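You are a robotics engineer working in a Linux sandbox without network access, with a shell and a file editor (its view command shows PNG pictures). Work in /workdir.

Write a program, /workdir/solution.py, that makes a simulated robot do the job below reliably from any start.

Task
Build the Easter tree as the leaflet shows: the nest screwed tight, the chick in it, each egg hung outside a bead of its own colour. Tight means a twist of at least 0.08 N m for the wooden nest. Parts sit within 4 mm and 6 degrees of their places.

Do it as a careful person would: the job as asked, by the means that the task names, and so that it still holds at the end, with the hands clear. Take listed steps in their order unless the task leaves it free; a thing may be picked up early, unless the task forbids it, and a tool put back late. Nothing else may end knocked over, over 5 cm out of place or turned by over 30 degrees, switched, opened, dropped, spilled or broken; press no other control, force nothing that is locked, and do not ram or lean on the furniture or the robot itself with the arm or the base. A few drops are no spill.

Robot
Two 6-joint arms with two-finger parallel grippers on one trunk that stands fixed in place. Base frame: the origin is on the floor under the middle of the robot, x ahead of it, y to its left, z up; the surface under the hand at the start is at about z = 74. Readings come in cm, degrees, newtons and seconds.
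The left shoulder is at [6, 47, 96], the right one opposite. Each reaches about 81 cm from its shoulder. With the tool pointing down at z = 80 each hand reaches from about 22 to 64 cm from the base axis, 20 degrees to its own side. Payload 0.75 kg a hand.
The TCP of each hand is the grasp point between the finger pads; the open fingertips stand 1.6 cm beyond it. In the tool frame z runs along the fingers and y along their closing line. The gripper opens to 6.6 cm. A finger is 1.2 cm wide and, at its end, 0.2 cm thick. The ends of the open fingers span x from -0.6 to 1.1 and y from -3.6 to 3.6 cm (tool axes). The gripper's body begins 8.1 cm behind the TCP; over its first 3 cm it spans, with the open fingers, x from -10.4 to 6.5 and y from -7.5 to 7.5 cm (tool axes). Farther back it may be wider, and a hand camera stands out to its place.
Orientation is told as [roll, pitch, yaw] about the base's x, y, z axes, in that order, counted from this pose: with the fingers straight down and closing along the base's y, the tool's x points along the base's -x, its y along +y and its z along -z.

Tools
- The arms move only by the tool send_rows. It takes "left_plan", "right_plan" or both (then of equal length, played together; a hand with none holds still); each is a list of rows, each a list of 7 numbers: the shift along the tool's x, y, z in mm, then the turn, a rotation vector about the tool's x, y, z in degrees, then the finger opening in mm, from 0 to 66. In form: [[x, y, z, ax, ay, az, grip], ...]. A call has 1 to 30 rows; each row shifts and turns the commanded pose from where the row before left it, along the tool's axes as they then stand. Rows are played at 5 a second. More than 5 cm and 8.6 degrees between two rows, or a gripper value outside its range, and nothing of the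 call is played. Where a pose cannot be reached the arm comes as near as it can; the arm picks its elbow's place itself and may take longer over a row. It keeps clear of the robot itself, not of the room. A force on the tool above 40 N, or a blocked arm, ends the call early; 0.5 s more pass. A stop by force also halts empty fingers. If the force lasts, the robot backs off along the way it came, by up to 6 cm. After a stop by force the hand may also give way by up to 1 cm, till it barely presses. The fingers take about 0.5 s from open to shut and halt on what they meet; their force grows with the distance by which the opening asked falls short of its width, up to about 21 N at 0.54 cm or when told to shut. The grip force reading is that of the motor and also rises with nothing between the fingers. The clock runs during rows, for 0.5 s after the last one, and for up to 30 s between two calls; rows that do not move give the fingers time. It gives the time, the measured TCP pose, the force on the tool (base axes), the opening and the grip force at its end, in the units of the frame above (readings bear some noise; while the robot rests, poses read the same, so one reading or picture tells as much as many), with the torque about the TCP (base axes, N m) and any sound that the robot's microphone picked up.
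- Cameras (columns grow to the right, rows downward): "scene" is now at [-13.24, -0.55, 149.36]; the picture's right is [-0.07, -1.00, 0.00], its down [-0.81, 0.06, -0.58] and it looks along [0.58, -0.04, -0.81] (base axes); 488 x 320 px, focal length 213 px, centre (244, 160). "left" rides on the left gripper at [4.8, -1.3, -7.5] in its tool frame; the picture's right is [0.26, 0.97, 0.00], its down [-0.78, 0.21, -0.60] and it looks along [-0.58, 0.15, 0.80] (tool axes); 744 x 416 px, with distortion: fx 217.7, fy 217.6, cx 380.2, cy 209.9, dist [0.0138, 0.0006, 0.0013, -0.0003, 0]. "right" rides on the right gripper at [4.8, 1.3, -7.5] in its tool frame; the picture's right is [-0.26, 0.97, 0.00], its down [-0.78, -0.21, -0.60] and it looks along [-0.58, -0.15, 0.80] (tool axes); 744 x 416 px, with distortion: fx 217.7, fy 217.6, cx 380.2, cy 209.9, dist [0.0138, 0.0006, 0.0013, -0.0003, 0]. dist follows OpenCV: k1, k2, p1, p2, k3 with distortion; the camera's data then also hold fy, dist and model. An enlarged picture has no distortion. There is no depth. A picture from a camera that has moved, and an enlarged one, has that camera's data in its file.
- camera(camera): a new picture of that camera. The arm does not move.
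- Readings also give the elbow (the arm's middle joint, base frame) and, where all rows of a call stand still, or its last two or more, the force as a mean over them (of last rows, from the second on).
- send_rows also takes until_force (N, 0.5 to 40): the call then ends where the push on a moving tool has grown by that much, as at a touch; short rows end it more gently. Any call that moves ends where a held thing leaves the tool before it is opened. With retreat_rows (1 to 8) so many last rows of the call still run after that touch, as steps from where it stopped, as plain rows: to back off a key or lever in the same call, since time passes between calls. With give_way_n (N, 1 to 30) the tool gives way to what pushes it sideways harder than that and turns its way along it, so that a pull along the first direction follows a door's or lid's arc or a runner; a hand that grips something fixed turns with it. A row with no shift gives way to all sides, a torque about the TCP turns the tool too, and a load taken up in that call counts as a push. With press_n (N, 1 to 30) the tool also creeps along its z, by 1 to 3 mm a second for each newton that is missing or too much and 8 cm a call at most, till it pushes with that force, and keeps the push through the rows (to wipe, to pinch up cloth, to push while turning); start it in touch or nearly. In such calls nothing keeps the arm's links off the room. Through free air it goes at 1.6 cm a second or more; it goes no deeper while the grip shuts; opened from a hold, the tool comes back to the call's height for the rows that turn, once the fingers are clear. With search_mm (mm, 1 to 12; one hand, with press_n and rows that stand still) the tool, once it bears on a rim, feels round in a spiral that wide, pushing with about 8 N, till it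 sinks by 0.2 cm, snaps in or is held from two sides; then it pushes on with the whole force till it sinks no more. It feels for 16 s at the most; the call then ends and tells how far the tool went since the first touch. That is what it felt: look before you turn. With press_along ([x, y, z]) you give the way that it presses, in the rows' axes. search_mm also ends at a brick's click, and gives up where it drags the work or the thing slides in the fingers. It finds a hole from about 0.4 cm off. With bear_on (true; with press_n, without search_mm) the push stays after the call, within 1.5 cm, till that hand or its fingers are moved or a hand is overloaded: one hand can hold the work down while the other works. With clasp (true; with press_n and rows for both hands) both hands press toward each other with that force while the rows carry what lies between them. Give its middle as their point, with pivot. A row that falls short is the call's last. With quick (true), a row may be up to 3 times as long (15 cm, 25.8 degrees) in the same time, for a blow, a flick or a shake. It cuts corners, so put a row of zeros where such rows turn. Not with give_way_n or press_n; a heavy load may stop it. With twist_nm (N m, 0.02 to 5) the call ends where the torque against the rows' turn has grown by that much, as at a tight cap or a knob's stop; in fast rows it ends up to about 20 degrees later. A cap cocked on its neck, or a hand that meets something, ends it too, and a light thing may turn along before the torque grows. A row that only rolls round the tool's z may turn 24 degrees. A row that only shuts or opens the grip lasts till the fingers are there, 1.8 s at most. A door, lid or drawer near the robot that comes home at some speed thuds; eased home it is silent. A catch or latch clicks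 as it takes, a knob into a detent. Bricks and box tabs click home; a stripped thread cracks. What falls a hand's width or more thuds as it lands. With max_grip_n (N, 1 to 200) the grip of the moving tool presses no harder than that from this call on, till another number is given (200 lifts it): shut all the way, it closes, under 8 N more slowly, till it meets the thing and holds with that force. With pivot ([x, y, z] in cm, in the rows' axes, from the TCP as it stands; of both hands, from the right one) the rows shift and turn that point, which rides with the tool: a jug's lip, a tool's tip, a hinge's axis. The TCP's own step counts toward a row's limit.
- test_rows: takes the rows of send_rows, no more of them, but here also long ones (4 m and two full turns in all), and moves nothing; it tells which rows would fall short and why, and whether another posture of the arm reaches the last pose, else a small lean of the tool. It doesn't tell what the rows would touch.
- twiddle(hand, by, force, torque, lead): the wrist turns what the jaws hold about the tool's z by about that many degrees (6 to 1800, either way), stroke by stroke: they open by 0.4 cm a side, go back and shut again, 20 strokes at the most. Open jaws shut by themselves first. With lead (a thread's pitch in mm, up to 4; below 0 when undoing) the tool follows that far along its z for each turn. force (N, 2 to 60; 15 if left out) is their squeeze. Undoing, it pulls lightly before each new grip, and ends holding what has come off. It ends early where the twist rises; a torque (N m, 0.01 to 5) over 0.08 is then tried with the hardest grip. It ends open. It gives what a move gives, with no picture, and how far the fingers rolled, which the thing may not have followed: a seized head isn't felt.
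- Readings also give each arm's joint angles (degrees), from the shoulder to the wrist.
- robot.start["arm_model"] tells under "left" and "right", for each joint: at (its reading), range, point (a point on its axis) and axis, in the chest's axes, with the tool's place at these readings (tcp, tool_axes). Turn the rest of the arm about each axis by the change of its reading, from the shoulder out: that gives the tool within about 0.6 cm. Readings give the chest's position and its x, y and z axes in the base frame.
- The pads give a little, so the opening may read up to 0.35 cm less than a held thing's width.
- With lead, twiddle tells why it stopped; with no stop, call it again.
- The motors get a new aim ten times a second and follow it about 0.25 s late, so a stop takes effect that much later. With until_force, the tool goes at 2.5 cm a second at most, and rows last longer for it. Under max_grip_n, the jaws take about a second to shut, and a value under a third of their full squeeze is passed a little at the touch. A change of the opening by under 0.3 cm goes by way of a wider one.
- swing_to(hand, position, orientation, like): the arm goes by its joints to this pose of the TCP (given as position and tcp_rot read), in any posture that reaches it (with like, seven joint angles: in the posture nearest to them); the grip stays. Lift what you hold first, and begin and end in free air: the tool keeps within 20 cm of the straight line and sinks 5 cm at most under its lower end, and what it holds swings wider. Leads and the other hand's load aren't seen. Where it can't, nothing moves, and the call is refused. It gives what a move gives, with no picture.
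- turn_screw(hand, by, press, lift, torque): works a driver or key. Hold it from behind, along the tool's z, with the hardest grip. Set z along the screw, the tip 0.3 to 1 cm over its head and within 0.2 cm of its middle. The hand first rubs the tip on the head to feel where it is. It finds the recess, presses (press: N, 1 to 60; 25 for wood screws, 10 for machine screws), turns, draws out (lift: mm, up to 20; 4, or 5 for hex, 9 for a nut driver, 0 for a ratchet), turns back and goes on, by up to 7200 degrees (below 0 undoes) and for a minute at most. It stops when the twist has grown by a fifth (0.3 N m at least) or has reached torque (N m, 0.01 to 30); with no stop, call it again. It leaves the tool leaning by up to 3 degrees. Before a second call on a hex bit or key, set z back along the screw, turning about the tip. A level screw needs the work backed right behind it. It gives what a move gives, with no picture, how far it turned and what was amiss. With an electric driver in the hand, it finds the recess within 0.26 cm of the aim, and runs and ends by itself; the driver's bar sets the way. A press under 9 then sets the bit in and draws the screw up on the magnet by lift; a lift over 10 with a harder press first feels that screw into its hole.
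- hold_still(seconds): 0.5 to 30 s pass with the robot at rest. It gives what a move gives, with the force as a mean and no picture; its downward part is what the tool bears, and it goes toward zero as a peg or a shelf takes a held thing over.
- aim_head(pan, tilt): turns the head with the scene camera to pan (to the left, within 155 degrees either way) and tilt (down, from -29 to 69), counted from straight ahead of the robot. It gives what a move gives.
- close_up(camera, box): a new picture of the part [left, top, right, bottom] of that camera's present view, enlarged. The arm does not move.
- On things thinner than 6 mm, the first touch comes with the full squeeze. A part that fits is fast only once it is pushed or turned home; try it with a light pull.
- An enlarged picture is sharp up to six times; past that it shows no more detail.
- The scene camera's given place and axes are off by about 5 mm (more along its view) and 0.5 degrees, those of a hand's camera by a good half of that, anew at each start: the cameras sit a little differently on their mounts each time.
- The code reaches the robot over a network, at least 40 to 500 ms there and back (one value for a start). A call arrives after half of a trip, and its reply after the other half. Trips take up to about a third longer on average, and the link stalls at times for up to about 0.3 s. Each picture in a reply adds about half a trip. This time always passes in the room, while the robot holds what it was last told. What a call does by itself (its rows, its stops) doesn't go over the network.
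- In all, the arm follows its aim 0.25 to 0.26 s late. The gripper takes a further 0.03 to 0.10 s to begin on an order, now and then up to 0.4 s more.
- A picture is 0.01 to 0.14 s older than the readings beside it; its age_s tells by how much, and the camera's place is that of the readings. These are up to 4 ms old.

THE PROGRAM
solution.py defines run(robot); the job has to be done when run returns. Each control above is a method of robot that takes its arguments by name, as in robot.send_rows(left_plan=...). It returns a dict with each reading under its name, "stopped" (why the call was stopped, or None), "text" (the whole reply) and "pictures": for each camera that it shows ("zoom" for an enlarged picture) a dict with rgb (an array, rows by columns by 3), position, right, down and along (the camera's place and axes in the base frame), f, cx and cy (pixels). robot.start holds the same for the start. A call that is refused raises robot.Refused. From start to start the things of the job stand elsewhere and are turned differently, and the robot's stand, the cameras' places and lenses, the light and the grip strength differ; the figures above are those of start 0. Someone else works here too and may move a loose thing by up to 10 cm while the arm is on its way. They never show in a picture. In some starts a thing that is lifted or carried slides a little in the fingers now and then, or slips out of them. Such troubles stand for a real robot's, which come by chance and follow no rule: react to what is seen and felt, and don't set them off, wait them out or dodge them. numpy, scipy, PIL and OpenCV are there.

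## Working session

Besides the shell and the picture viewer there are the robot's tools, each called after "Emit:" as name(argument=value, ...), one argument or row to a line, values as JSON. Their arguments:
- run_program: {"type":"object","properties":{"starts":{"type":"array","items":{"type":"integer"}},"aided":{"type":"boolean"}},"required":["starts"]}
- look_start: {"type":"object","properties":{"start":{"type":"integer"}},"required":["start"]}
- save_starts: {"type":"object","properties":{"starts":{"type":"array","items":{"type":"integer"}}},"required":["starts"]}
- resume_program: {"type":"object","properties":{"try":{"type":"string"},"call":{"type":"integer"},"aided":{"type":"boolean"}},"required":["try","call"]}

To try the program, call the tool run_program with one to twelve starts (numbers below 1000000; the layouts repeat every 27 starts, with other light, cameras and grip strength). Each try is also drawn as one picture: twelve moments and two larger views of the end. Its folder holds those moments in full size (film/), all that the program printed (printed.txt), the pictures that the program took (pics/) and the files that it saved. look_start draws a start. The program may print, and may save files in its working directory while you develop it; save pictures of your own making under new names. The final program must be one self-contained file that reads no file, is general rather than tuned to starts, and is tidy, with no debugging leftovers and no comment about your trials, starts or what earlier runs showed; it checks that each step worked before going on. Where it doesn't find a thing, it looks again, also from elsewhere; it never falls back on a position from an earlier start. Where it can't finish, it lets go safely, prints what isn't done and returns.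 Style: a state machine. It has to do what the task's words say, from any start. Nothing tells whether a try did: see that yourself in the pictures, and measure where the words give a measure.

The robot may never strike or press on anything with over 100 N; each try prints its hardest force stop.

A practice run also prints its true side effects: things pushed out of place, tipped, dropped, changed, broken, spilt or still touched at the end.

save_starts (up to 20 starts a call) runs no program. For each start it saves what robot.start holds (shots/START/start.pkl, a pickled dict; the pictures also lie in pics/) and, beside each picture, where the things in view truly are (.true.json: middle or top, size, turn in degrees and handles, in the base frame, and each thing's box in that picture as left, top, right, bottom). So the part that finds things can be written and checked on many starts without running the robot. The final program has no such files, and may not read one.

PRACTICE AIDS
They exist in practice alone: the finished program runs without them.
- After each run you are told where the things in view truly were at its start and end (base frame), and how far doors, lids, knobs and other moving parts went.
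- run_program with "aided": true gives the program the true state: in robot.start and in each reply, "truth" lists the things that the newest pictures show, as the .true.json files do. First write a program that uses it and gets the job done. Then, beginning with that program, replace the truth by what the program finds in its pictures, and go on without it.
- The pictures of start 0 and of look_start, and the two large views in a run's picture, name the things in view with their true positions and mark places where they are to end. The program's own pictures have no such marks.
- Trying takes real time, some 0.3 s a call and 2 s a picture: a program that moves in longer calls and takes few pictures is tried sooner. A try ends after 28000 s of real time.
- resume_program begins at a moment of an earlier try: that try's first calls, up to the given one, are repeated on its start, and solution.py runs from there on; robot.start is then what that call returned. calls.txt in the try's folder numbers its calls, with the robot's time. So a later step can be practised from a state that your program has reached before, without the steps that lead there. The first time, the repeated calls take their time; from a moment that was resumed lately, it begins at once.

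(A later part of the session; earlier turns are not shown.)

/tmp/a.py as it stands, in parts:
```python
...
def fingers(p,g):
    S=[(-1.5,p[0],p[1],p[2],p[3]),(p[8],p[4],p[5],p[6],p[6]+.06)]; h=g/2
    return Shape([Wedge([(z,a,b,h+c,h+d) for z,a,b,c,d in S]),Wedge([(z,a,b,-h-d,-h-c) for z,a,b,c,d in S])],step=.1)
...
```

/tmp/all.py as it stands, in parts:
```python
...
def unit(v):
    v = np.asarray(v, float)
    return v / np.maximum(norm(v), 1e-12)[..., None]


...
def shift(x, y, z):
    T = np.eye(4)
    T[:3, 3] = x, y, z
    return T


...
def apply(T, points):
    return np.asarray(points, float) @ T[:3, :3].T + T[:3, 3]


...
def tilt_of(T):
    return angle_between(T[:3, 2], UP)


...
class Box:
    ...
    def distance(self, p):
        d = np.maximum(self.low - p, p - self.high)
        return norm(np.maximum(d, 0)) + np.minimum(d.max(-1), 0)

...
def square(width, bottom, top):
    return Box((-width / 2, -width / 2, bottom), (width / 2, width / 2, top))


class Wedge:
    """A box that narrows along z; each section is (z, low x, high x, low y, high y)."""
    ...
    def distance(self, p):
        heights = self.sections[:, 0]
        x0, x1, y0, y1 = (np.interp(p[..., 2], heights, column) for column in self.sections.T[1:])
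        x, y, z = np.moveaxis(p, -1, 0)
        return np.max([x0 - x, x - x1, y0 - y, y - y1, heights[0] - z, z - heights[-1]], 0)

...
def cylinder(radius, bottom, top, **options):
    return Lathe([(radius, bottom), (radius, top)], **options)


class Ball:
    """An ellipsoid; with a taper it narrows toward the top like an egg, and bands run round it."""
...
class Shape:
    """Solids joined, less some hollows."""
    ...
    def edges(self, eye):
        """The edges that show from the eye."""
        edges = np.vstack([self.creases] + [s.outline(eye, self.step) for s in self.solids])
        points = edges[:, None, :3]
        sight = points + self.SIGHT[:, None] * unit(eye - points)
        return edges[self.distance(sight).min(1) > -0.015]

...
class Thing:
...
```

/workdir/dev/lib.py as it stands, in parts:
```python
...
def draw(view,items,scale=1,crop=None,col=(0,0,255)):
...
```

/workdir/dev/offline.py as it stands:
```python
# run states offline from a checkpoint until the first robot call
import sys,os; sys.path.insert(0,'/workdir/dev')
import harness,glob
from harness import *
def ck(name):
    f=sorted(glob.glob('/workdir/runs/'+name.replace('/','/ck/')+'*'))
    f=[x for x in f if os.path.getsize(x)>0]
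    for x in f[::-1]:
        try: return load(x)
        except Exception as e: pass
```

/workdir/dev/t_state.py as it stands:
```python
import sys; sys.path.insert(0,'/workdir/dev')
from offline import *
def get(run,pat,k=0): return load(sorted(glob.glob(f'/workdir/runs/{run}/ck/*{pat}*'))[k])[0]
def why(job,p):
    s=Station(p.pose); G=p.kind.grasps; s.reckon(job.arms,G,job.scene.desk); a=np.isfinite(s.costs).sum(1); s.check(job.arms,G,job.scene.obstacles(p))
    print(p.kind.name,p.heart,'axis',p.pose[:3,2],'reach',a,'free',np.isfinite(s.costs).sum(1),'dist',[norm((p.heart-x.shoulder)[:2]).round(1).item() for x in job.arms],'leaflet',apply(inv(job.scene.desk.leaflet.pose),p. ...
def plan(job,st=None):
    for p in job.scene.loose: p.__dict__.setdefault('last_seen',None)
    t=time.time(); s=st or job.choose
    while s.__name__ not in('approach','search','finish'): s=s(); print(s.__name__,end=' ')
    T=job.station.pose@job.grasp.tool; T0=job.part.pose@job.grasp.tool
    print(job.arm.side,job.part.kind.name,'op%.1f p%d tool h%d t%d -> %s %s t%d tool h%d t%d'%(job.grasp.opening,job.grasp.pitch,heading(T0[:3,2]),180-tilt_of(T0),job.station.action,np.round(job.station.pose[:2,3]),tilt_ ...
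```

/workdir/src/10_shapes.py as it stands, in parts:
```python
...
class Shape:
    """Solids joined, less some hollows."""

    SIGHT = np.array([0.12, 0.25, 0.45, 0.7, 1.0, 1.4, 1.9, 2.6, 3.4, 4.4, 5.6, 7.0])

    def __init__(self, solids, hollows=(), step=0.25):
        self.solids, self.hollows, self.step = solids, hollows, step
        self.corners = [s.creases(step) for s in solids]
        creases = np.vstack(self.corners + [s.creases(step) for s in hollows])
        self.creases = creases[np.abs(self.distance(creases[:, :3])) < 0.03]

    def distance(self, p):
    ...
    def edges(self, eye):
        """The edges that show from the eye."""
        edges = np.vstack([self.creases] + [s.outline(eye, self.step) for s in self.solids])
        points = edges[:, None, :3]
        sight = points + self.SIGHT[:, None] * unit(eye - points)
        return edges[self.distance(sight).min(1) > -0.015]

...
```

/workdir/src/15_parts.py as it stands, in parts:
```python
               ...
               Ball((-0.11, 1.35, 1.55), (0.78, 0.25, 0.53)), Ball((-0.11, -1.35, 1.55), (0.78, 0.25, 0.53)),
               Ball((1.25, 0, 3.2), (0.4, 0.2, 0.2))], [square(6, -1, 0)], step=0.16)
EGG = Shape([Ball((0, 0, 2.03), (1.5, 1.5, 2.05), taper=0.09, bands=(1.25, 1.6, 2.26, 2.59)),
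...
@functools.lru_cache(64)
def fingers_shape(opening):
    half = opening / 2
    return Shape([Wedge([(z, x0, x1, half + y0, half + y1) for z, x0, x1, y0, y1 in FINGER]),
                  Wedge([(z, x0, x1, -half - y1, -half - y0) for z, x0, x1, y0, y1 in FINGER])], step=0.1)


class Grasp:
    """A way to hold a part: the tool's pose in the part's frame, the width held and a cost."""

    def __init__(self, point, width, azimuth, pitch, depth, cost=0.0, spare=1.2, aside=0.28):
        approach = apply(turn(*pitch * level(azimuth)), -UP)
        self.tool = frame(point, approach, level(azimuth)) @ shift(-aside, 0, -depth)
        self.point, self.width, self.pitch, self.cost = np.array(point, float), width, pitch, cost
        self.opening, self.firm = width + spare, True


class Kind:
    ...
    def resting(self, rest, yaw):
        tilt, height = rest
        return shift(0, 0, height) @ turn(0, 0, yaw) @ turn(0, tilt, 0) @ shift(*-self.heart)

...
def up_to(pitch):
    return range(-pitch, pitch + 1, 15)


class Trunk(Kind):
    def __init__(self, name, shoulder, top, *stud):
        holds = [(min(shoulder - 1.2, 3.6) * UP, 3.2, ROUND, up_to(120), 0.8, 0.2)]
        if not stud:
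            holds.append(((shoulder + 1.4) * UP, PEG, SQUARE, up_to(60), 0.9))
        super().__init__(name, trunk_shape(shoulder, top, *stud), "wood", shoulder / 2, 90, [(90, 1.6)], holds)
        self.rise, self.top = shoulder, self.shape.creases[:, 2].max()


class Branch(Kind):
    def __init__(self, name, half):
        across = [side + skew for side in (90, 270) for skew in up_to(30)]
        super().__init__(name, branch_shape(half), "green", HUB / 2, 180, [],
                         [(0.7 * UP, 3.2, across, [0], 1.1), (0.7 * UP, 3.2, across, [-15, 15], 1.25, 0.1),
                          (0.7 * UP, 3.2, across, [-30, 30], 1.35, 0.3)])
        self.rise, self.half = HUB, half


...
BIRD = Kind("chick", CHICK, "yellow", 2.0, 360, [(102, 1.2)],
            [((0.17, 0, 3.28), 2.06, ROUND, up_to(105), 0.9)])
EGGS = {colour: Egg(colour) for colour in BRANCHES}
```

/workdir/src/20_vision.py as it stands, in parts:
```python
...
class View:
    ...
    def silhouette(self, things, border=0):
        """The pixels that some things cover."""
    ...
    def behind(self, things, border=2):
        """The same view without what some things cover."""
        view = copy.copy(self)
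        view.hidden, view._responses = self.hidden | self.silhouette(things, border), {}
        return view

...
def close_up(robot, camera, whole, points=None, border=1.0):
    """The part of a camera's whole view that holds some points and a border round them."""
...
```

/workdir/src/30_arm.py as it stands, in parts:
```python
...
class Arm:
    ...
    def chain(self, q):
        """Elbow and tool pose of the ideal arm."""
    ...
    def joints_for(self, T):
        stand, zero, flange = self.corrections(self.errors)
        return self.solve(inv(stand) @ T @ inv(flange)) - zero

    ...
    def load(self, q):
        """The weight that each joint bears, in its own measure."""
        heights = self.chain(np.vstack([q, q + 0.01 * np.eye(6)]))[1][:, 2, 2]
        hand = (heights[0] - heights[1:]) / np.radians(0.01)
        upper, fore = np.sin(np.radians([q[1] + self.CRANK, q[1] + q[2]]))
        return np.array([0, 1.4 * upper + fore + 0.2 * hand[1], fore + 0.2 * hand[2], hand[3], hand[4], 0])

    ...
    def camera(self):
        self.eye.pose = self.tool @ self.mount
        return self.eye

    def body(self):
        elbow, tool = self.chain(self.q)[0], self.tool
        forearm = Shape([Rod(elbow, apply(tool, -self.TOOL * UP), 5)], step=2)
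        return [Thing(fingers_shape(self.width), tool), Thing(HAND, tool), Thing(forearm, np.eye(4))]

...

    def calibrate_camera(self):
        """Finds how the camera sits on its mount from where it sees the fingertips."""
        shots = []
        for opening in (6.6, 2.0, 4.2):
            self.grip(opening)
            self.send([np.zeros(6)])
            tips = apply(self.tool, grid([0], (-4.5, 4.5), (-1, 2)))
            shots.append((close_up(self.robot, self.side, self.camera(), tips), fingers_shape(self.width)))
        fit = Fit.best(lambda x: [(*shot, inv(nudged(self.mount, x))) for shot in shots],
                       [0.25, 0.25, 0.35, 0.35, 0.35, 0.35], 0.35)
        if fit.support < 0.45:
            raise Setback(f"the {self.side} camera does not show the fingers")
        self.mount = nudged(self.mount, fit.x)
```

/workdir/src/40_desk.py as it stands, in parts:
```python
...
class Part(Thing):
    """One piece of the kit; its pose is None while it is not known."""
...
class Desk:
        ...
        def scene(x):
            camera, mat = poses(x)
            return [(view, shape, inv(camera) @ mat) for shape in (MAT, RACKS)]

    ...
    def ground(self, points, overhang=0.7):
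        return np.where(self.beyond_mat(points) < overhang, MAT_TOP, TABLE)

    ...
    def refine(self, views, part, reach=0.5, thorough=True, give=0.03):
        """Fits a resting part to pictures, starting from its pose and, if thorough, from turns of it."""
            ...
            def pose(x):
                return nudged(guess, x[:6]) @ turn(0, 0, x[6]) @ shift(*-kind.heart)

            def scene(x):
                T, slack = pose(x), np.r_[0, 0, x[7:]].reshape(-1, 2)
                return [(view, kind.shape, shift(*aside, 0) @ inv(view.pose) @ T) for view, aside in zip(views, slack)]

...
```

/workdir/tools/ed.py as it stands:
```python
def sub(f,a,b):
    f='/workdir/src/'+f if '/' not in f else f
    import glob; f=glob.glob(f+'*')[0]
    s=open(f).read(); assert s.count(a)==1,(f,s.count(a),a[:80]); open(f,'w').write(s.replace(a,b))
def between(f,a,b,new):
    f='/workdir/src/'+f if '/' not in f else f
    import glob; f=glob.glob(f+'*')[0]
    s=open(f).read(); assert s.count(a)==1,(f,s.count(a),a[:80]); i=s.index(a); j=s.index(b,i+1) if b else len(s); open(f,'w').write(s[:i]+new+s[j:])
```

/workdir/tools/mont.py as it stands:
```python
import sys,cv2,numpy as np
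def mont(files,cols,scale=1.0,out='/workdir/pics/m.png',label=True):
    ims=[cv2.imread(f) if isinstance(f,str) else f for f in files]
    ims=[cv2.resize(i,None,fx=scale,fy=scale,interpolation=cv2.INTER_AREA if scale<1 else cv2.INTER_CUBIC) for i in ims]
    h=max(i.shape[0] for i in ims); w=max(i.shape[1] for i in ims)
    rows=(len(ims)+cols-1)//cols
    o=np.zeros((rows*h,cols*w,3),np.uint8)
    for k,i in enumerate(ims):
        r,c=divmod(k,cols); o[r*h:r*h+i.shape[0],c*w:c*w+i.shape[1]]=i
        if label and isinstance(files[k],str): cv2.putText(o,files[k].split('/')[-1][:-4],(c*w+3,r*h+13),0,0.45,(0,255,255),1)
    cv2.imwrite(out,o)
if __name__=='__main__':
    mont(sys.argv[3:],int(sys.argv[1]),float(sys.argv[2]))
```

```bash
cd /workdir; sort -k2 -n /tmp/mon.txt | head -1; awk 'NR%70==0' /tmp/mon.txt; tools/bk r030; tools/sm 030 6
```

```text
15:37 1117 0.22 [292, 297, 272, 296, 299, 303, 297, 297, 296, 290]
15:26 1160 0.76 [292, 297, 272, 296, 300, 303, 297, 297, 295, 289]
15:37 1121 0.25 [292, 297, 272, 296, 299, 303, 297, 297, 296, 290]
15:49 2331 0.65 [272, 296, 299, 303, 297]
030_start5 ['1115 END built 18'] t=1594 cpu=174 appr 31 down 8 att 16 search 0 room 0
      472 !! the studded trunk piece is not where it was seen
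      767 !! the fingers missed the chick
      789 !! the fingers missed the chick
030_start7 ['1122 END built 18'] t=1629 cpu=183 appr 32 down 10 att 15 search 0 room 0
      215 !! the longest branch is not where it was seen
030_start9 ['933 END built 18'] t=1280 cpu=151 appr 25 down 5 att 11 search 2 room 3
      273 !! the left arm fell short
030_start10 ['956 END built 18'] t=1507 cpu=143 appr 26 down 5 att 15 search 0 room 0
030_start12 ['807 END built 11'] t=1249 cpu=120 appr 17 down 5 att 11 search 12 room 13
030_start13 ['1107 END built 18'] t=1386 cpu=177 appr 30 down 8 att 17 search 0 room 0
030_start14 ['1002 END built 18'] t=1288 cpu=146 appr 28 down 6 att 18 search 0 room 0
      218 !! the longest branch is not where it was seen
030_start15 ['753 END built 9'] t=1262 cpu=125 appr 21 down 6 att 16 search 0 room 3
      447 !! the studded trunk piece is not where it was seen
      720 !! the chick is not where it was seen
      731 !! the chick is not where it was seen
      742 !! the chick is not where it was seen
      753 !! the chick is not where it was seen
030_start16 ['1042 END built 18'] t=1299 cpu=162 appr 30 down 8 att 12 search 0 room 0
      478 !! the nest has moved
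030_start17 ['1176 END built 18'] t=1574 cpu=181 appr 30 down 9 att 18 search 0 room 0
      65 !! the left camera does not show the mat
      689    < {'twist_nm': 0.06} stopped in row 13 (right hand): the held thing left the tool 
```

```bash
cd /workdir && cat > tools/lr <<'E'
#!/bin/bash
# log range: run from to [width]
awk -v a=$2 -v b=$3 '$1>=a && $1<=b' /workdir/runs/$1/log.txt | grep -v "CHOOSE\|RECOVER\|SURVEY\|fit gauge\|TAKE\|CARRY" | cut -c1-${4:-150}
E
chmod +x tools/lr; grep "APPROACH\|find" runs/030_start12/log.txt | cut -c1-150 | tail -19 | head -9; tools/lr 030_start15 700 742; tools/lr 030_start5 755 800 | grep -v orient;  tools/lr 030_start9 268 275; tools/lr 030_start17 40 70 | head -30 | cut -c1-100; tools/lr 030_start17 686 700 | head
```

```text
644 APPROACH t=1040 cpu=90 right chick at [41.  3.] t0 w2.1 p-30 tool h14 t30 -> nestle [ 43. -15.] t0 tool h79 t30
675 APPROACH t=1087 cpu=94 right pink egg at [ 35. -43.] t0 w3.0 p30 tool h-68 t29 -> hang [ 30. -15.] t23 tool h-45 t20
712    find pink egg [ 34. -14.] t2 m3
717    find pink egg NONE
724    find pink egg [ 34. -14.] t4 m5
730    find pink egg [ 35. -15.] t18 m3
735    find pink egg NONE
740    find pink egg [ 34. -14.] t0 m4
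746    find pink egg [ 34. -14.] t30 m3
701    < send_rows {'twist_nm': 0.06} stopped in row 5 (right hand): the torque grew by the amount asked; the commanded pose is now the measured one 
701 TIGHTEN t=1171 cpu=109 
703    twist 54.935864569373734 0.11795512450324334 0.8135169387477745
704    twist 56.6582319891549 0.15867222483901397 1.0911495189666098
705    twist 58.622701592948324 0.22417632573700783 1.1266799151731846
705 UNTWIST t=1178 cpu=109 
706    twisted 17.53415434072167 0.22417632573700783 [-24.2, -28.7, -32.1, -36.8]
708    twisted 7.7052504097171095 -0.008740854497161065 [-22.4, -24.9, -26.2, -27.0]
710    twisted 2.408415707494669 -0.04382425369449824 [-21.9, -24.2, -22.4, -21.7]
714 INSPECT t=1194 cpu=112 
716    inspect 0.82 [-0.03 -0.01  0.    0.54  1.08  0.79]
716 MAKE_ROOM t=1194 cpu=112 
716 SHUFFLE t=1194 cpu=113 
716 APPROACH t=1194 cpu=113 left chick at [72. 20.] t100 w3.0 p-45 tool h-10 t45 -> set_down [56. 24.] t100 tool h-70 t45
719    fit orient sup 0.94 n 57 [0.9 0.  0. ] [-0.04  0.02 -0.04  0.    0.01  0.01]
720    fit locate chick sup 0.30 [ 0.12 -0.01 -0.04  4.03  0.31 -2.18]
720    fit locate chick sup 0.35 [  0.1    0.2   -0.03 156.37   7.35 -34.57]
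720 !! Setback: the chick is not where it was seen
728    find chick [72. 20.] t103 m4
728 MAKE_ROOM t=1212 cpu=116 
728 SHUFFLE t=1212 cpu=117 
728 APPROACH t=1212 cpu=117 left chick at [72. 20.] t103 w3.0 p-45 tool h-10 t45 -> set_down [55. 21.] t103 tool h-70 t44
730    fit orient sup 0.94 n 61 [0.9 0.  0. ] [-0.    0.   -0.    0.03 -0.   -0.02]
731    fit locate chick sup 0.31 [ 0.1  -0.07 -0.02 -2.96  1.03  5.31]
731    fit locate chick sup 0.38 [  -0.12   -0.14    0.01 -107.91   32.86   28.66]
731 !! Setback: the chick is not where it was seen
739    find chick [71. 20.] t0 m4
739 APPROACH t=1231 cpu=121 left chick at [71. 20.] t0 w2.1 p-45 tool h-42 t45 -> set_down [42.  1.] t0 tool h0 t45
740    short [ 0.78  0.34  0.34  0.52 -0.51  0.08] [ 15.57  47.98  71.71  45.74  27.49 -64.3 ] [ 0.39 -0.73  2.19  2.22 -0.77 -1.72] [-9.2  2.5  3.9]
741    fit orient sup 0.79 n 322 [0.9 0.6 0. ] [-0.03  0.03 -0.01 -0.06 -0.02  0.1 ]
742    fit locate chick sup 0.24 [-0.35 -0.36  0.07  0.01  0.   -3.12]
742    fit locate chick sup 0.26 [ -0.08   0.06   0.08  -0.02  -0.03 127.15]
742 !! Setback: the chick is not where it was seen
756 APPROACH t=1106 cpu=115 right chick at [38. 10.] t0 w2.1 p-30 tool h60 t30 -> nestle [ 43. -15.] t0 tool h81 t30
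759    fit locate chick sup 0.66 [-0.26 -0.23  0.15 -0.16 -0.2   3.33]
761    fit locate chick sup 0.66 [-0.    0.01  0.02 -0.02 -0.14 -0.09]
767 !! Setback: the fingers missed the chick
777    fit has_gone chick sup 0.67 [ 0.5  -0.12  0.    0.04 -0.02 -8.36]
777 APPROACH t=1133 cpu=118 right chick at [38. 10.] t0 w2.1 p-30 tool h62 t30 -> nestle [ 43. -15.] t0 tool h81 t30
780    fit locate chick sup 0.68 [ 0.49 -0.2   0.04 -0.01 -0.11 -3.28]
782    fit locate chick sup 0.70 [ 0.07  0.08 -0.02 -0.03 -0.1   0.24]
789 !! Setback: the fingers missed the chick
799 APPROACH t=1161 cpu=121 right chick at [39. 10.] t0 w2.1 p-30 tool h44 t30 -> nestle [ 43. -15.] t0 tool h81 t30
273    short [-0.03 -1.05  1.71 -0.75 -1.24 -0.61] [32.83 64.48 42.46 -7.63 37.37 46.7 ] [-0.77  0.98  0.81  0.17 -0.36 -0.2 ] [ 17.6 -11.8  -6.7]
273 !! Setback: the left arm fell short
274    fit weigh_up sup 0.64 n 172  [ 0.02  0.04  0.02  1.47  0.53 -0.71]
275 SET_DOWN t=378 cpu=69 
40    find base [ 52. -12.] t0 m62
40    find longest branch [33.  3.] t0 m37; long branch [ 33. -27.] t0 m35; short branch [40.  3.] t
40 CALIBRATE t=19 cpu=33 
42    fit orient sup 0.62 n 751 [0.7 0.8 0.4] [ 0.2  -1.06 -0.02 -0.06  3.8  -0.87]
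44    fit orient sup 0.80 n 689 [0.7 0.9 0.8] [0.56 0.6  0.09 0.96 0.74 0.61]
46    fit orient sup 0.93 n 383 [1.  0.9 0.8] [ 0.19 -0.25 -0.03  0.05 -0.06 -0.28]
48    fit orient sup 0.71 n 707 [0.5 0.8 0.8] [ 0.13 -0.07  0.13 -0.08  0.03  0.07]
50    fit orient sup 0.91 n 272 [1.  0.  0.9] [ 0.1   0.08 -0.04 -0.05  0.34  0.03]
52    fit orient sup 0.76 n 818 [0.7 0.9 0.7] [-0.03 -0.1  -0.   -0.03  0.17  0.01]
55    fit orient sup 0.34 n 1034 [0.6 0.  0.4] [ 0.71 -0.57 -0.16  1.39 -3.55 -5.52]
57    fit orient sup 0.36 n 585 [0.3 0.2 0.6] [-0.87 -0.9   1.48 -0.56 -0.77 -4.56]
59    fit orient sup 0.72 n 819 [0.8 0.5 0.7] [ 0.21 -0.32 -0.54  3.75 -4.68 -3.25]
61    fit orient sup 0.58 n 219 [0.5 0.  0.7] [-0.13 -0.21 -0.17 -0.27  0.57 -0.71]
63    fit orient sup 0.92 n 199 [1.  0.  0.8] [-0.15  0.11 -0.5   1.52  0.84 -0.55]
65    fit orient sup 0.54 n 1021 [0.7 0.6 0.3] [-0.05 -0.06 -0.07  0.29 -0.28  0.03]
65 !! Setback: the left camera does not show the mat
686 WIND t=938 cpu=95 
689    < send_rows {'twist_nm': 0.06} stopped in row 13 (right hand): the held thing left the tool; the commanded pose is now the measured one 
689 REGRIP t=956 cpu=95 
693    regrip [-0.05 -0.01 -0.03  0.47  0.31  2.52] [-0.19  0.1   2.3 ]
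698 WIND t=967 cpu=95 
700    < send_rows {'twist_nm': 0.06} stopped in row 4 (right hand): the torque grew by the amount asked; the commanded pose is now the measured one 
700 TIGHTEN t=970 cpu=95 
```

```bash
cd /workdir && tools/lr 030_start12 675 712 130; cd runs; python3 ../tools/mont.py 2 0.8 030_start15/ov/0720_locate.jpg 030_start15/ov/0742_locate.jpg 030_start5/ov/0761_locate.jpg 030_start17/ov/0055_orient.jpg 030_start12/ov/067[78]_locate.jpg 030_start12/ov/068[0-9]_weigh_up.jpg; grep -h short 030*/log.txt | grep -v "trunk\|branch\|short by" | wc -l
```

```text
675    inspect 0.61 [ 0.03  0.04  0.05 -0.88 -0.92 -0.59]
675 APPROACH t=1087 cpu=94 right pink egg at [ 35. -43.] t0 w3.0 p30 tool h-68 t29 -> hang [ 30. -15.] t23 tool h-45 t20
677    fit orient sup 0.50 n 639 [0.6 0.7 0.2] [ 0.   -0.03 -0.03 -0.15 -0.13  0.08]
678    fit locate pink egg sup 0.72 [0.02 0.   0.06 0.05 0.02 1.64]
680    fit locate pink egg sup 0.70 [-0.04 -0.01 -0.08 -0.04  0.    0.13]
684    fit weigh_up sup 0.70 n 131  [ 0.01  0.    0.01 -0.39 -0.09 -0.85]
686    fit weigh_up sup 0.67 n 131  [-0.02  0.01  0.02 -0.34 -0.18  0.17]
686 HANG t=1108 cpu=95 
692    way [-0.01 -0.04  0.01] [-0.04  0.08  0.15]
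698    way [-0.01 -0.17  0.01] [-0.11  0.23  0.11]
701    hung [-0.17 -0.26 -0.41 -0.32 -0.07 -0.52]
704 INSPECT t=1129 cpu=96 
706    inspect 0.49 [ 0.26  0.04  0.14  0.54 -1.72  0.35]
706 MAKE_ROOM t=1129 cpu=98 
706 SHUFFLE t=1129 cpu=99 
706 SEARCH t=1129 cpu=99 
709    fit orient sup 0.73 n 827 [0.7 0.9 0.6] [ 0.09 -0.04 -0.02  0.06  0.1  -0.06]
712    find pink egg [ 34. -14.] t2 m3
712 MAKE_ROOM t=1136 cpu=100 
712 SHUFFLE t=1136 cpu=100 
712 SEARCH t=1136 cpu=100 
9
```

View /workdir/pics/m.png

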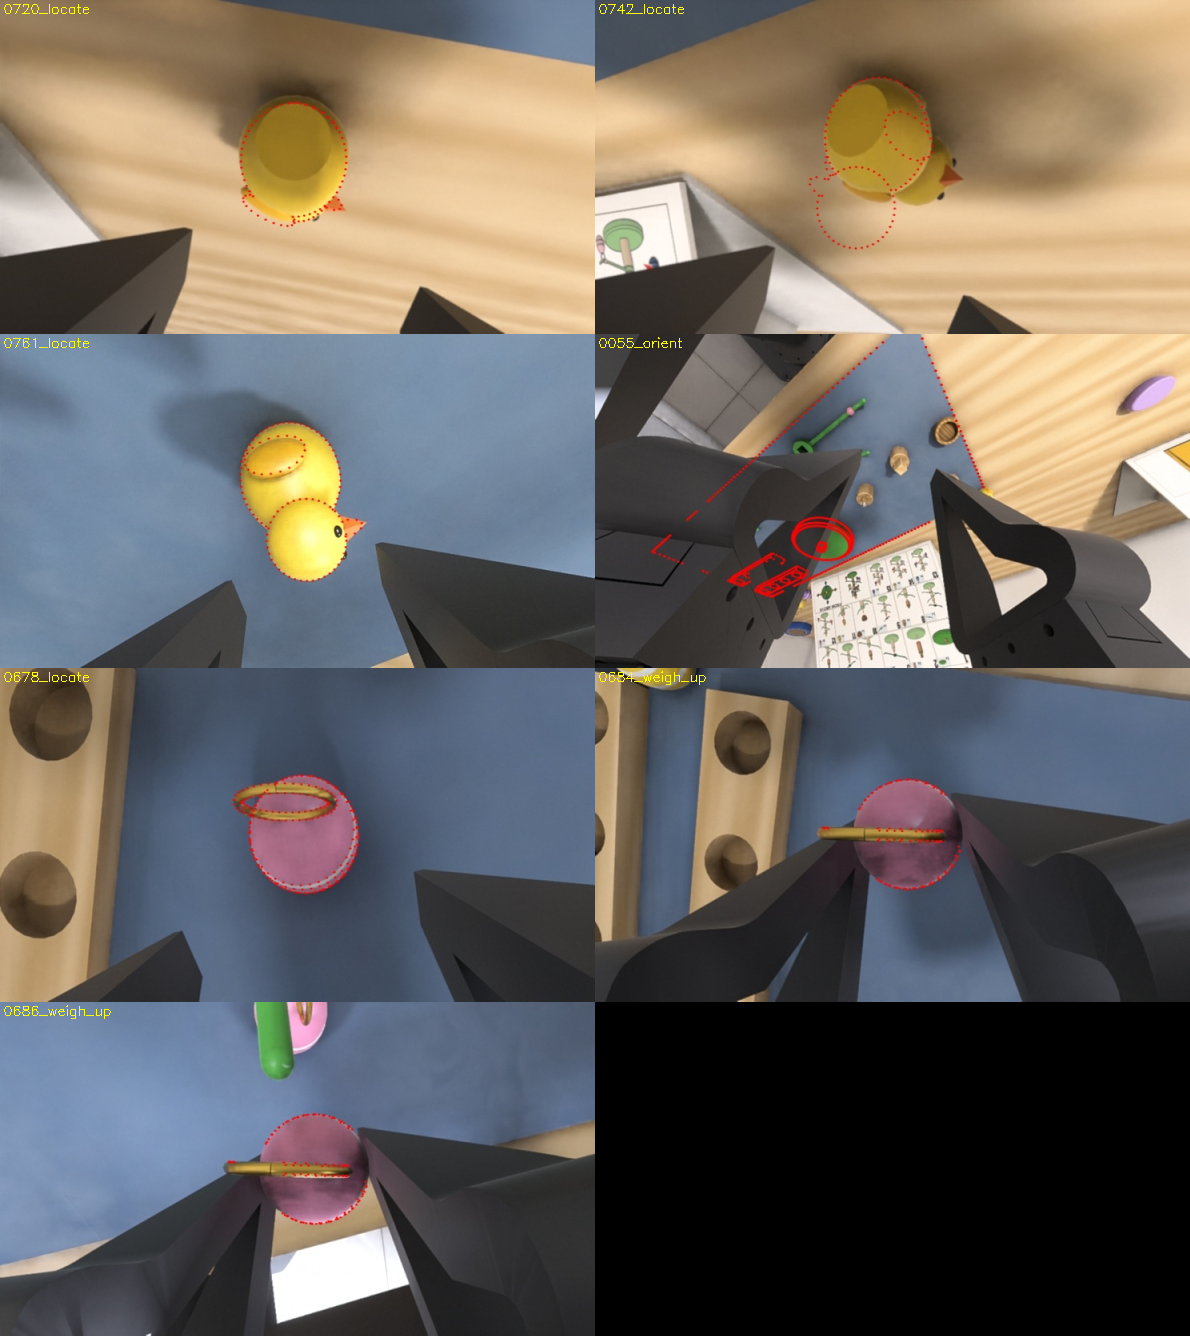

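```bash
cd /workdir; grep "APPROACH\|pink egg" runs/030_start12/log.txt | cut -c1-140 | head -18; grep -H " short \[" runs/030*/log.txt | cut -c10-170; cat > /tmp/p.py <<'E'
import sys; sys.path.insert(0,'/workdir/dev')
from t_state import *
for c in('0759*take','0780*take'):
    job=get('030_start5',c); a=job.arm; print(a.q, a.joints_for(job.part.pose@job.grasp.tool), inv(job.grasp.tool)[:3,0])
E
python3 /tmp/p.py; sed -n '762,767p' runs/030_start5/calls.txt
```

```text
40    find longest branch [27.  3.] t0 m41; long branch [ 27. -27.] t0 m35; short branch [34.  3.] t0 m30; shortest branch [ 34. -27.] t0 m2
65 APPROACH t=124 cpu=42 right base at [ 46. -12.] t0 w1.4 p0 tool h0 t0 -> slide [ 43. -16.] t0 tool h0 t0
90 APPROACH t=164 cpu=44 left long trunk piece at [42. 22.] t0 w1.4 p15 tool h94 t15 -> set_down [43.  7.] t0 tool h0 t14
119 APPROACH t=206 cpu=47 right long trunk piece at [43.  7.] t0 w1.4 p-45 tool h90 t45 -> seat [ 43. -15.] t0 tool h80 t45
160 APPROACH t=260 cpu=48 right longest branch at [27.  3.] t0 w3.2 p-15 tool h104 t15 -> seat [ 43. -15.] t0 tool h-175 t14
197 APPROACH t=304 cpu=50 right short trunk piece at [35. 18.] t0 w1.4 p-45 tool h79 t45 -> seat [ 43. -15.] t0 tool h79 t45
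231 APPROACH t=348 cpu=52 right long branch at [ 27. -27.] t0 w3.2 p-15 tool h119 t15 -> seat [ 43. -15.] t0 tool h109 t14
263 APPROACH t=385 cpu=55 left short trunk piece at [49. 22.] t0 w1.4 p-15 tool h26 t15 -> set_down [43.  9.] t0 tool h-60 t14
292 APPROACH t=423 cpu=58 right short trunk piece at [43.  9.] t0 w1.4 p-45 tool h29 t45 -> seat [ 43. -15.] t0 tool h79 t45
324 APPROACH t=471 cpu=60 right short branch at [34.  3.] t0 w3.2 p-15 tool h59 t15 -> seat [ 43. -15.] t0 tool h138 t14
359 APPROACH t=516 cpu=64 left studded trunk piece at [52. 10.] t0 w3.2 p-30 tool h3 t30 -> set_down [41.  3.] t0 tool h-90 t30
391 APPROACH t=561 cpu=66 right studded trunk piece at [41.  3.] t0 w3.2 p-45 tool h15 t45 -> seat [ 43. -15.] t0 tool h94 t44
423 APPROACH t=610 cpu=69 right shortest branch at [ 34. -27.] t0 w3.2 p-30 tool h74 t30 -> seat [ 43. -15.] t0 tool h63 t30
454 APPROACH t=648 cpu=72 left nest at [39. 28.] t20 w4.2 p-15 tool h-90 t35 -> set_down [37. -1.] t0 tool h-90 t14
486 APPROACH t=690 cpu=75 right nest at [37. -1.] t0 w4.2 p0 tool h0 t0 -> screw [ 43. -15.] t0 tool h-93 t0
614 APPROACH t=999 cpu=87 left chick at [68. 16.] t0 w2.1 p-45 tool h-49 t45 -> set_down [41.  3.] t0 tool h-105 t45
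644 APPROACH t=1040 cpu=90 right chick at [41.  3.] t0 w2.1 p-30 tool h14 t30 -> nestle [ 43. -15.] t0 tool h79 t30
675 APPROACH t=1087 cpu=94 right pink egg at [ 35. -43.] t0 w3.0 p30 tool h-68 t29 -> hang [ 30. -15.] t23 tool h-45 t20
start15/log.txt:740    short [ 0.78  0.34  0.34  0.52 -0.51  0.08] [ 15.57  47.98  71.71  45.74  27.49 -64.3 ] [ 0.39 -0.73  2.19  2.22 -0.77 -1.72] [-9.2  2.5  
start17/log.txt:759    short [-0.74  0.19 -0.26 -0.19  0.36  0.19] [ 57.19  49.92  64.28 -10.31  48.71  33.06] [-0.68  0.05 -0.56 -0.04  0.08 -0.52] [ -4.4 -10.8
start17/log.txt:1141    short [ 0.21 -0.02  0.8   1.22 -0.67 -0.74] [-31.34  27.84 142.86  84.65  56.06 148.41] [ 0.41  1.   -0.21 -0.09 -1.39 -0.86] [ 2.9 -2.5 
start7/log.txt:903    short [-0.06  0.83 -0.06 -0.03  0.23  0.79] [ 14.84  55.25  62.83 -38.22  78.97 -45.31] [-0.91 -0.2   0.27 -0.1  -0.29  0.12] [0.5 0.7 1.8]
start7/log.txt:904    short [-0.07  0.82 -0.04  0.28  0.2   0.73] [ 14.94  55.41  62.7  -38.48  79.14 -45.23] [-0.81 -0.04  0.14 -0.36 -0.12  0.19] [-9.8 -4.2  7
start7/log.txt:906    short [ 0.28 -0.66  0.67 -0.21 -0.92 -0.67] [ 15.77  52.02  62.59 -37.44  83.09 -48.02] [ 0.67  0.59  0.14  0.44 -0.04 -0.21] [ 2.6 -0.1 -5
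start9/log.txt:273    short [-0.03 -1.05  1.71 -0.75 -1.24 -0.61] [32.83 64.48 42.46 -7.63 37.37 46.7 ] [-0.77  0.98  0.81  0.17 -0.36 -0.2 ] [ 17.6 -11.8  -6.7]
start9/log.txt:832    short [-0.46  0.04 -0.75  0.01  0.97 -0.06] [  4.34  38.35  74.82  15.89  63.37 -78.05] [-0.05 -0.37 -0.86 -0.13  0.27  0.01] [10.2  1.1 -0
[59.69 39.55 76.66  1.2  32.24  1.36] [59.5  51.58 65.5   4.22 31.79 -4.69] [ 0.  1. -0.]
[59.08 38.5  78.06  4.62 32.47 -5.03] [59.7  51.64 65.34  0.71 31.87  1.23] [ 0.  1. -0.]
762 1121.5 s send_rows
763 1122.9 s send_rows
764 1124.0 s send_rows
765 1125.0 s send_rows
766 1126.1 s send_rows
767 1128.1 s send_rows
```

```bash
cd /workdir && python3 - <<'E'
import sys; sys.path.insert(0,'tools')
from ed import *
sub('10', "    SIGHT = np.array([0.12,", "    SIGHT = np.array([0, 0.12,")
sub('10', '''        sight = points + self.SIGHT[:, None] * unit(eye - points)
        return edges[self.distance(sight).min(1) > -0.015]''', '''        sight = self.distance(points + self.SIGHT[:, None] * unit(eye - points))
        return edges[(sight[:, 0] < 0.05) & (sight[:, 1:].min(1) > -0.015)]''')
sub('15', '''               Ball((1.25, 0, 3.2), (0.4, 0.2, 0.2))], [square(6, -1, 0)], step=0.16)''',
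'''               Ball((1.25, 0, 3.2), (0.4, 0.2, 0.2)), cylinder(0.95, 0, 0.01, rims=(0,))],
              [square(6, -1, 0)], step=0.16)''')
sub('15', "[((0.17, 0, 3.28), 2.06, ROUND, up_to(105), 0.9)])", "[((0.17, 0, 3.28), 2.06, sideways(45), up_to(105), 0.9)])")
sub('15', '''class Trunk(Kind):''', '''def sideways(skew):
    return [side + angle for side in (90, 270) for angle in up_to(skew)]


class Trunk(Kind):''')
sub('15', "        across = [side + skew for side in (90, 270) for skew in up_to(30)]\n", "        across = sideways(30)\n")
between('15', "def fingers_shape(opening):", "\n\nclass Grasp", '''def fingers_shape(opening, sections=4):
    """Both fingers from their roots up to a section; only the last piece has edges."""
    half = opening / 2
    return Shape([Wedge([(z, x0, x1, half + y0, half + y1) for z, x0, x1, y0, y1 in FINGER[:sections]]),
                  Wedge([(z, x0, x1, -half - y1, -half - y0) for z, x0, x1, y0, y1 in FINGER[:sections]])], step=0.1)
''')
between('30', "    def body(self):", "    def calibrate_camera", '''    def fingers(self):
        return [Thing(fingers_shape(self.width, sections), self.tool) for sections in (2, 3, 4)]

    def body(self):
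        elbow, tool = self.chain(self.q)[0], self.tool
        forearm = Shape([Rod(elbow, apply(tool, -self.TOOL * UP), 5)], step=2)
        return [*self.fingers(), Thing(HAND, tool), Thing(forearm, np.eye(4))]

    def picture(self, points=None, border=1.0):
        """A picture of the hand's camera, enlarged on some points, without the fingers."""
        view = close_up(self.robot, self.side, self.camera(), points, border)
        return view.behind(self.fingers(), int(view.f / 150) + 2)

''')
E
cat > /tmp/p.py <<'E'
import sys; sys.path.insert(0,'/workdir/dev')
from t_state import *
ims=[]
for run,c,ov,w,side in(('030_start17','calibrate','0055_orient',4.2,1),('030_start12','0686*hang','0686_weigh_up',2.9,0)):
    a=get(run,c).arms[side]; v=load(f'runs/{run}/ov/{ov}.pkl')[0][0]; v.pose=a.tool@a.mount; a.width=w
    m=v.silhouette(a.fingers()); im=v.rgb[:,:,::-1].copy(); im[m,1]=120; ims.append(im)
for run,ov in(('030_start15','0720'),('030_start15','0742'),('030_start15','0731'),('030_start5','0761')):
    v,sh,T=load(f'runs/{run}/ov/{ov}_locate.pkl')[0]; desk=get(run,'calibrate').scene.desk
    h=Part(BIRD,v.pose@T).heart; e=v.pose[:3,3]; res=[]
    for rest in BIRD.rests:
        for yaw in range(0,360,45):
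            g=desk.ground(h); hh=e+(h-e)*(g+rest[1]-e[2])/(h[2]-e[2])
            res.append(desk.refine([v],Part(BIRD,shift(hh[0],hh[1],g)@BIRD.resting(rest,yaw)),.7,False,.2))
    p=max(res,key=lambda p:p.merit); s0=p.support; desk.refine([v],p,.7,True,.2); print(s0,p.support,p.heart,tilt_of(p.pose),p.pose[2,:3])
    ims.append(draw(v,[(CHICK,p.pose)],1.5,372))
cv2.imwrite('pics/m.png',np.vstack([np.hstack([i[:416] for i in ims[:2]]),np.hstack(ims[2:])]))
E
python3 /tmp/p.py
```

```text
0.38069921766926296 0.5411553513397603 [72.05 20.05 74.92] 101.14508234846136 [ 0.35  0.92 -0.19]
0.48734865575859565 0.512912948000614 [71.47 20.14 75.21] 103.66742640779607 [ 0.74 -0.63 -0.24]
0.4337011771821738 0.5757690658045777 [72.03 20.09 74.94] 101.07350118647976 [ 0.34  0.92 -0.19]
0.6661825642266623 0.6835632751958284 [37.95  9.82 76.77] 0.42458646126812283 [-0.01 -0.    1.  ]
```

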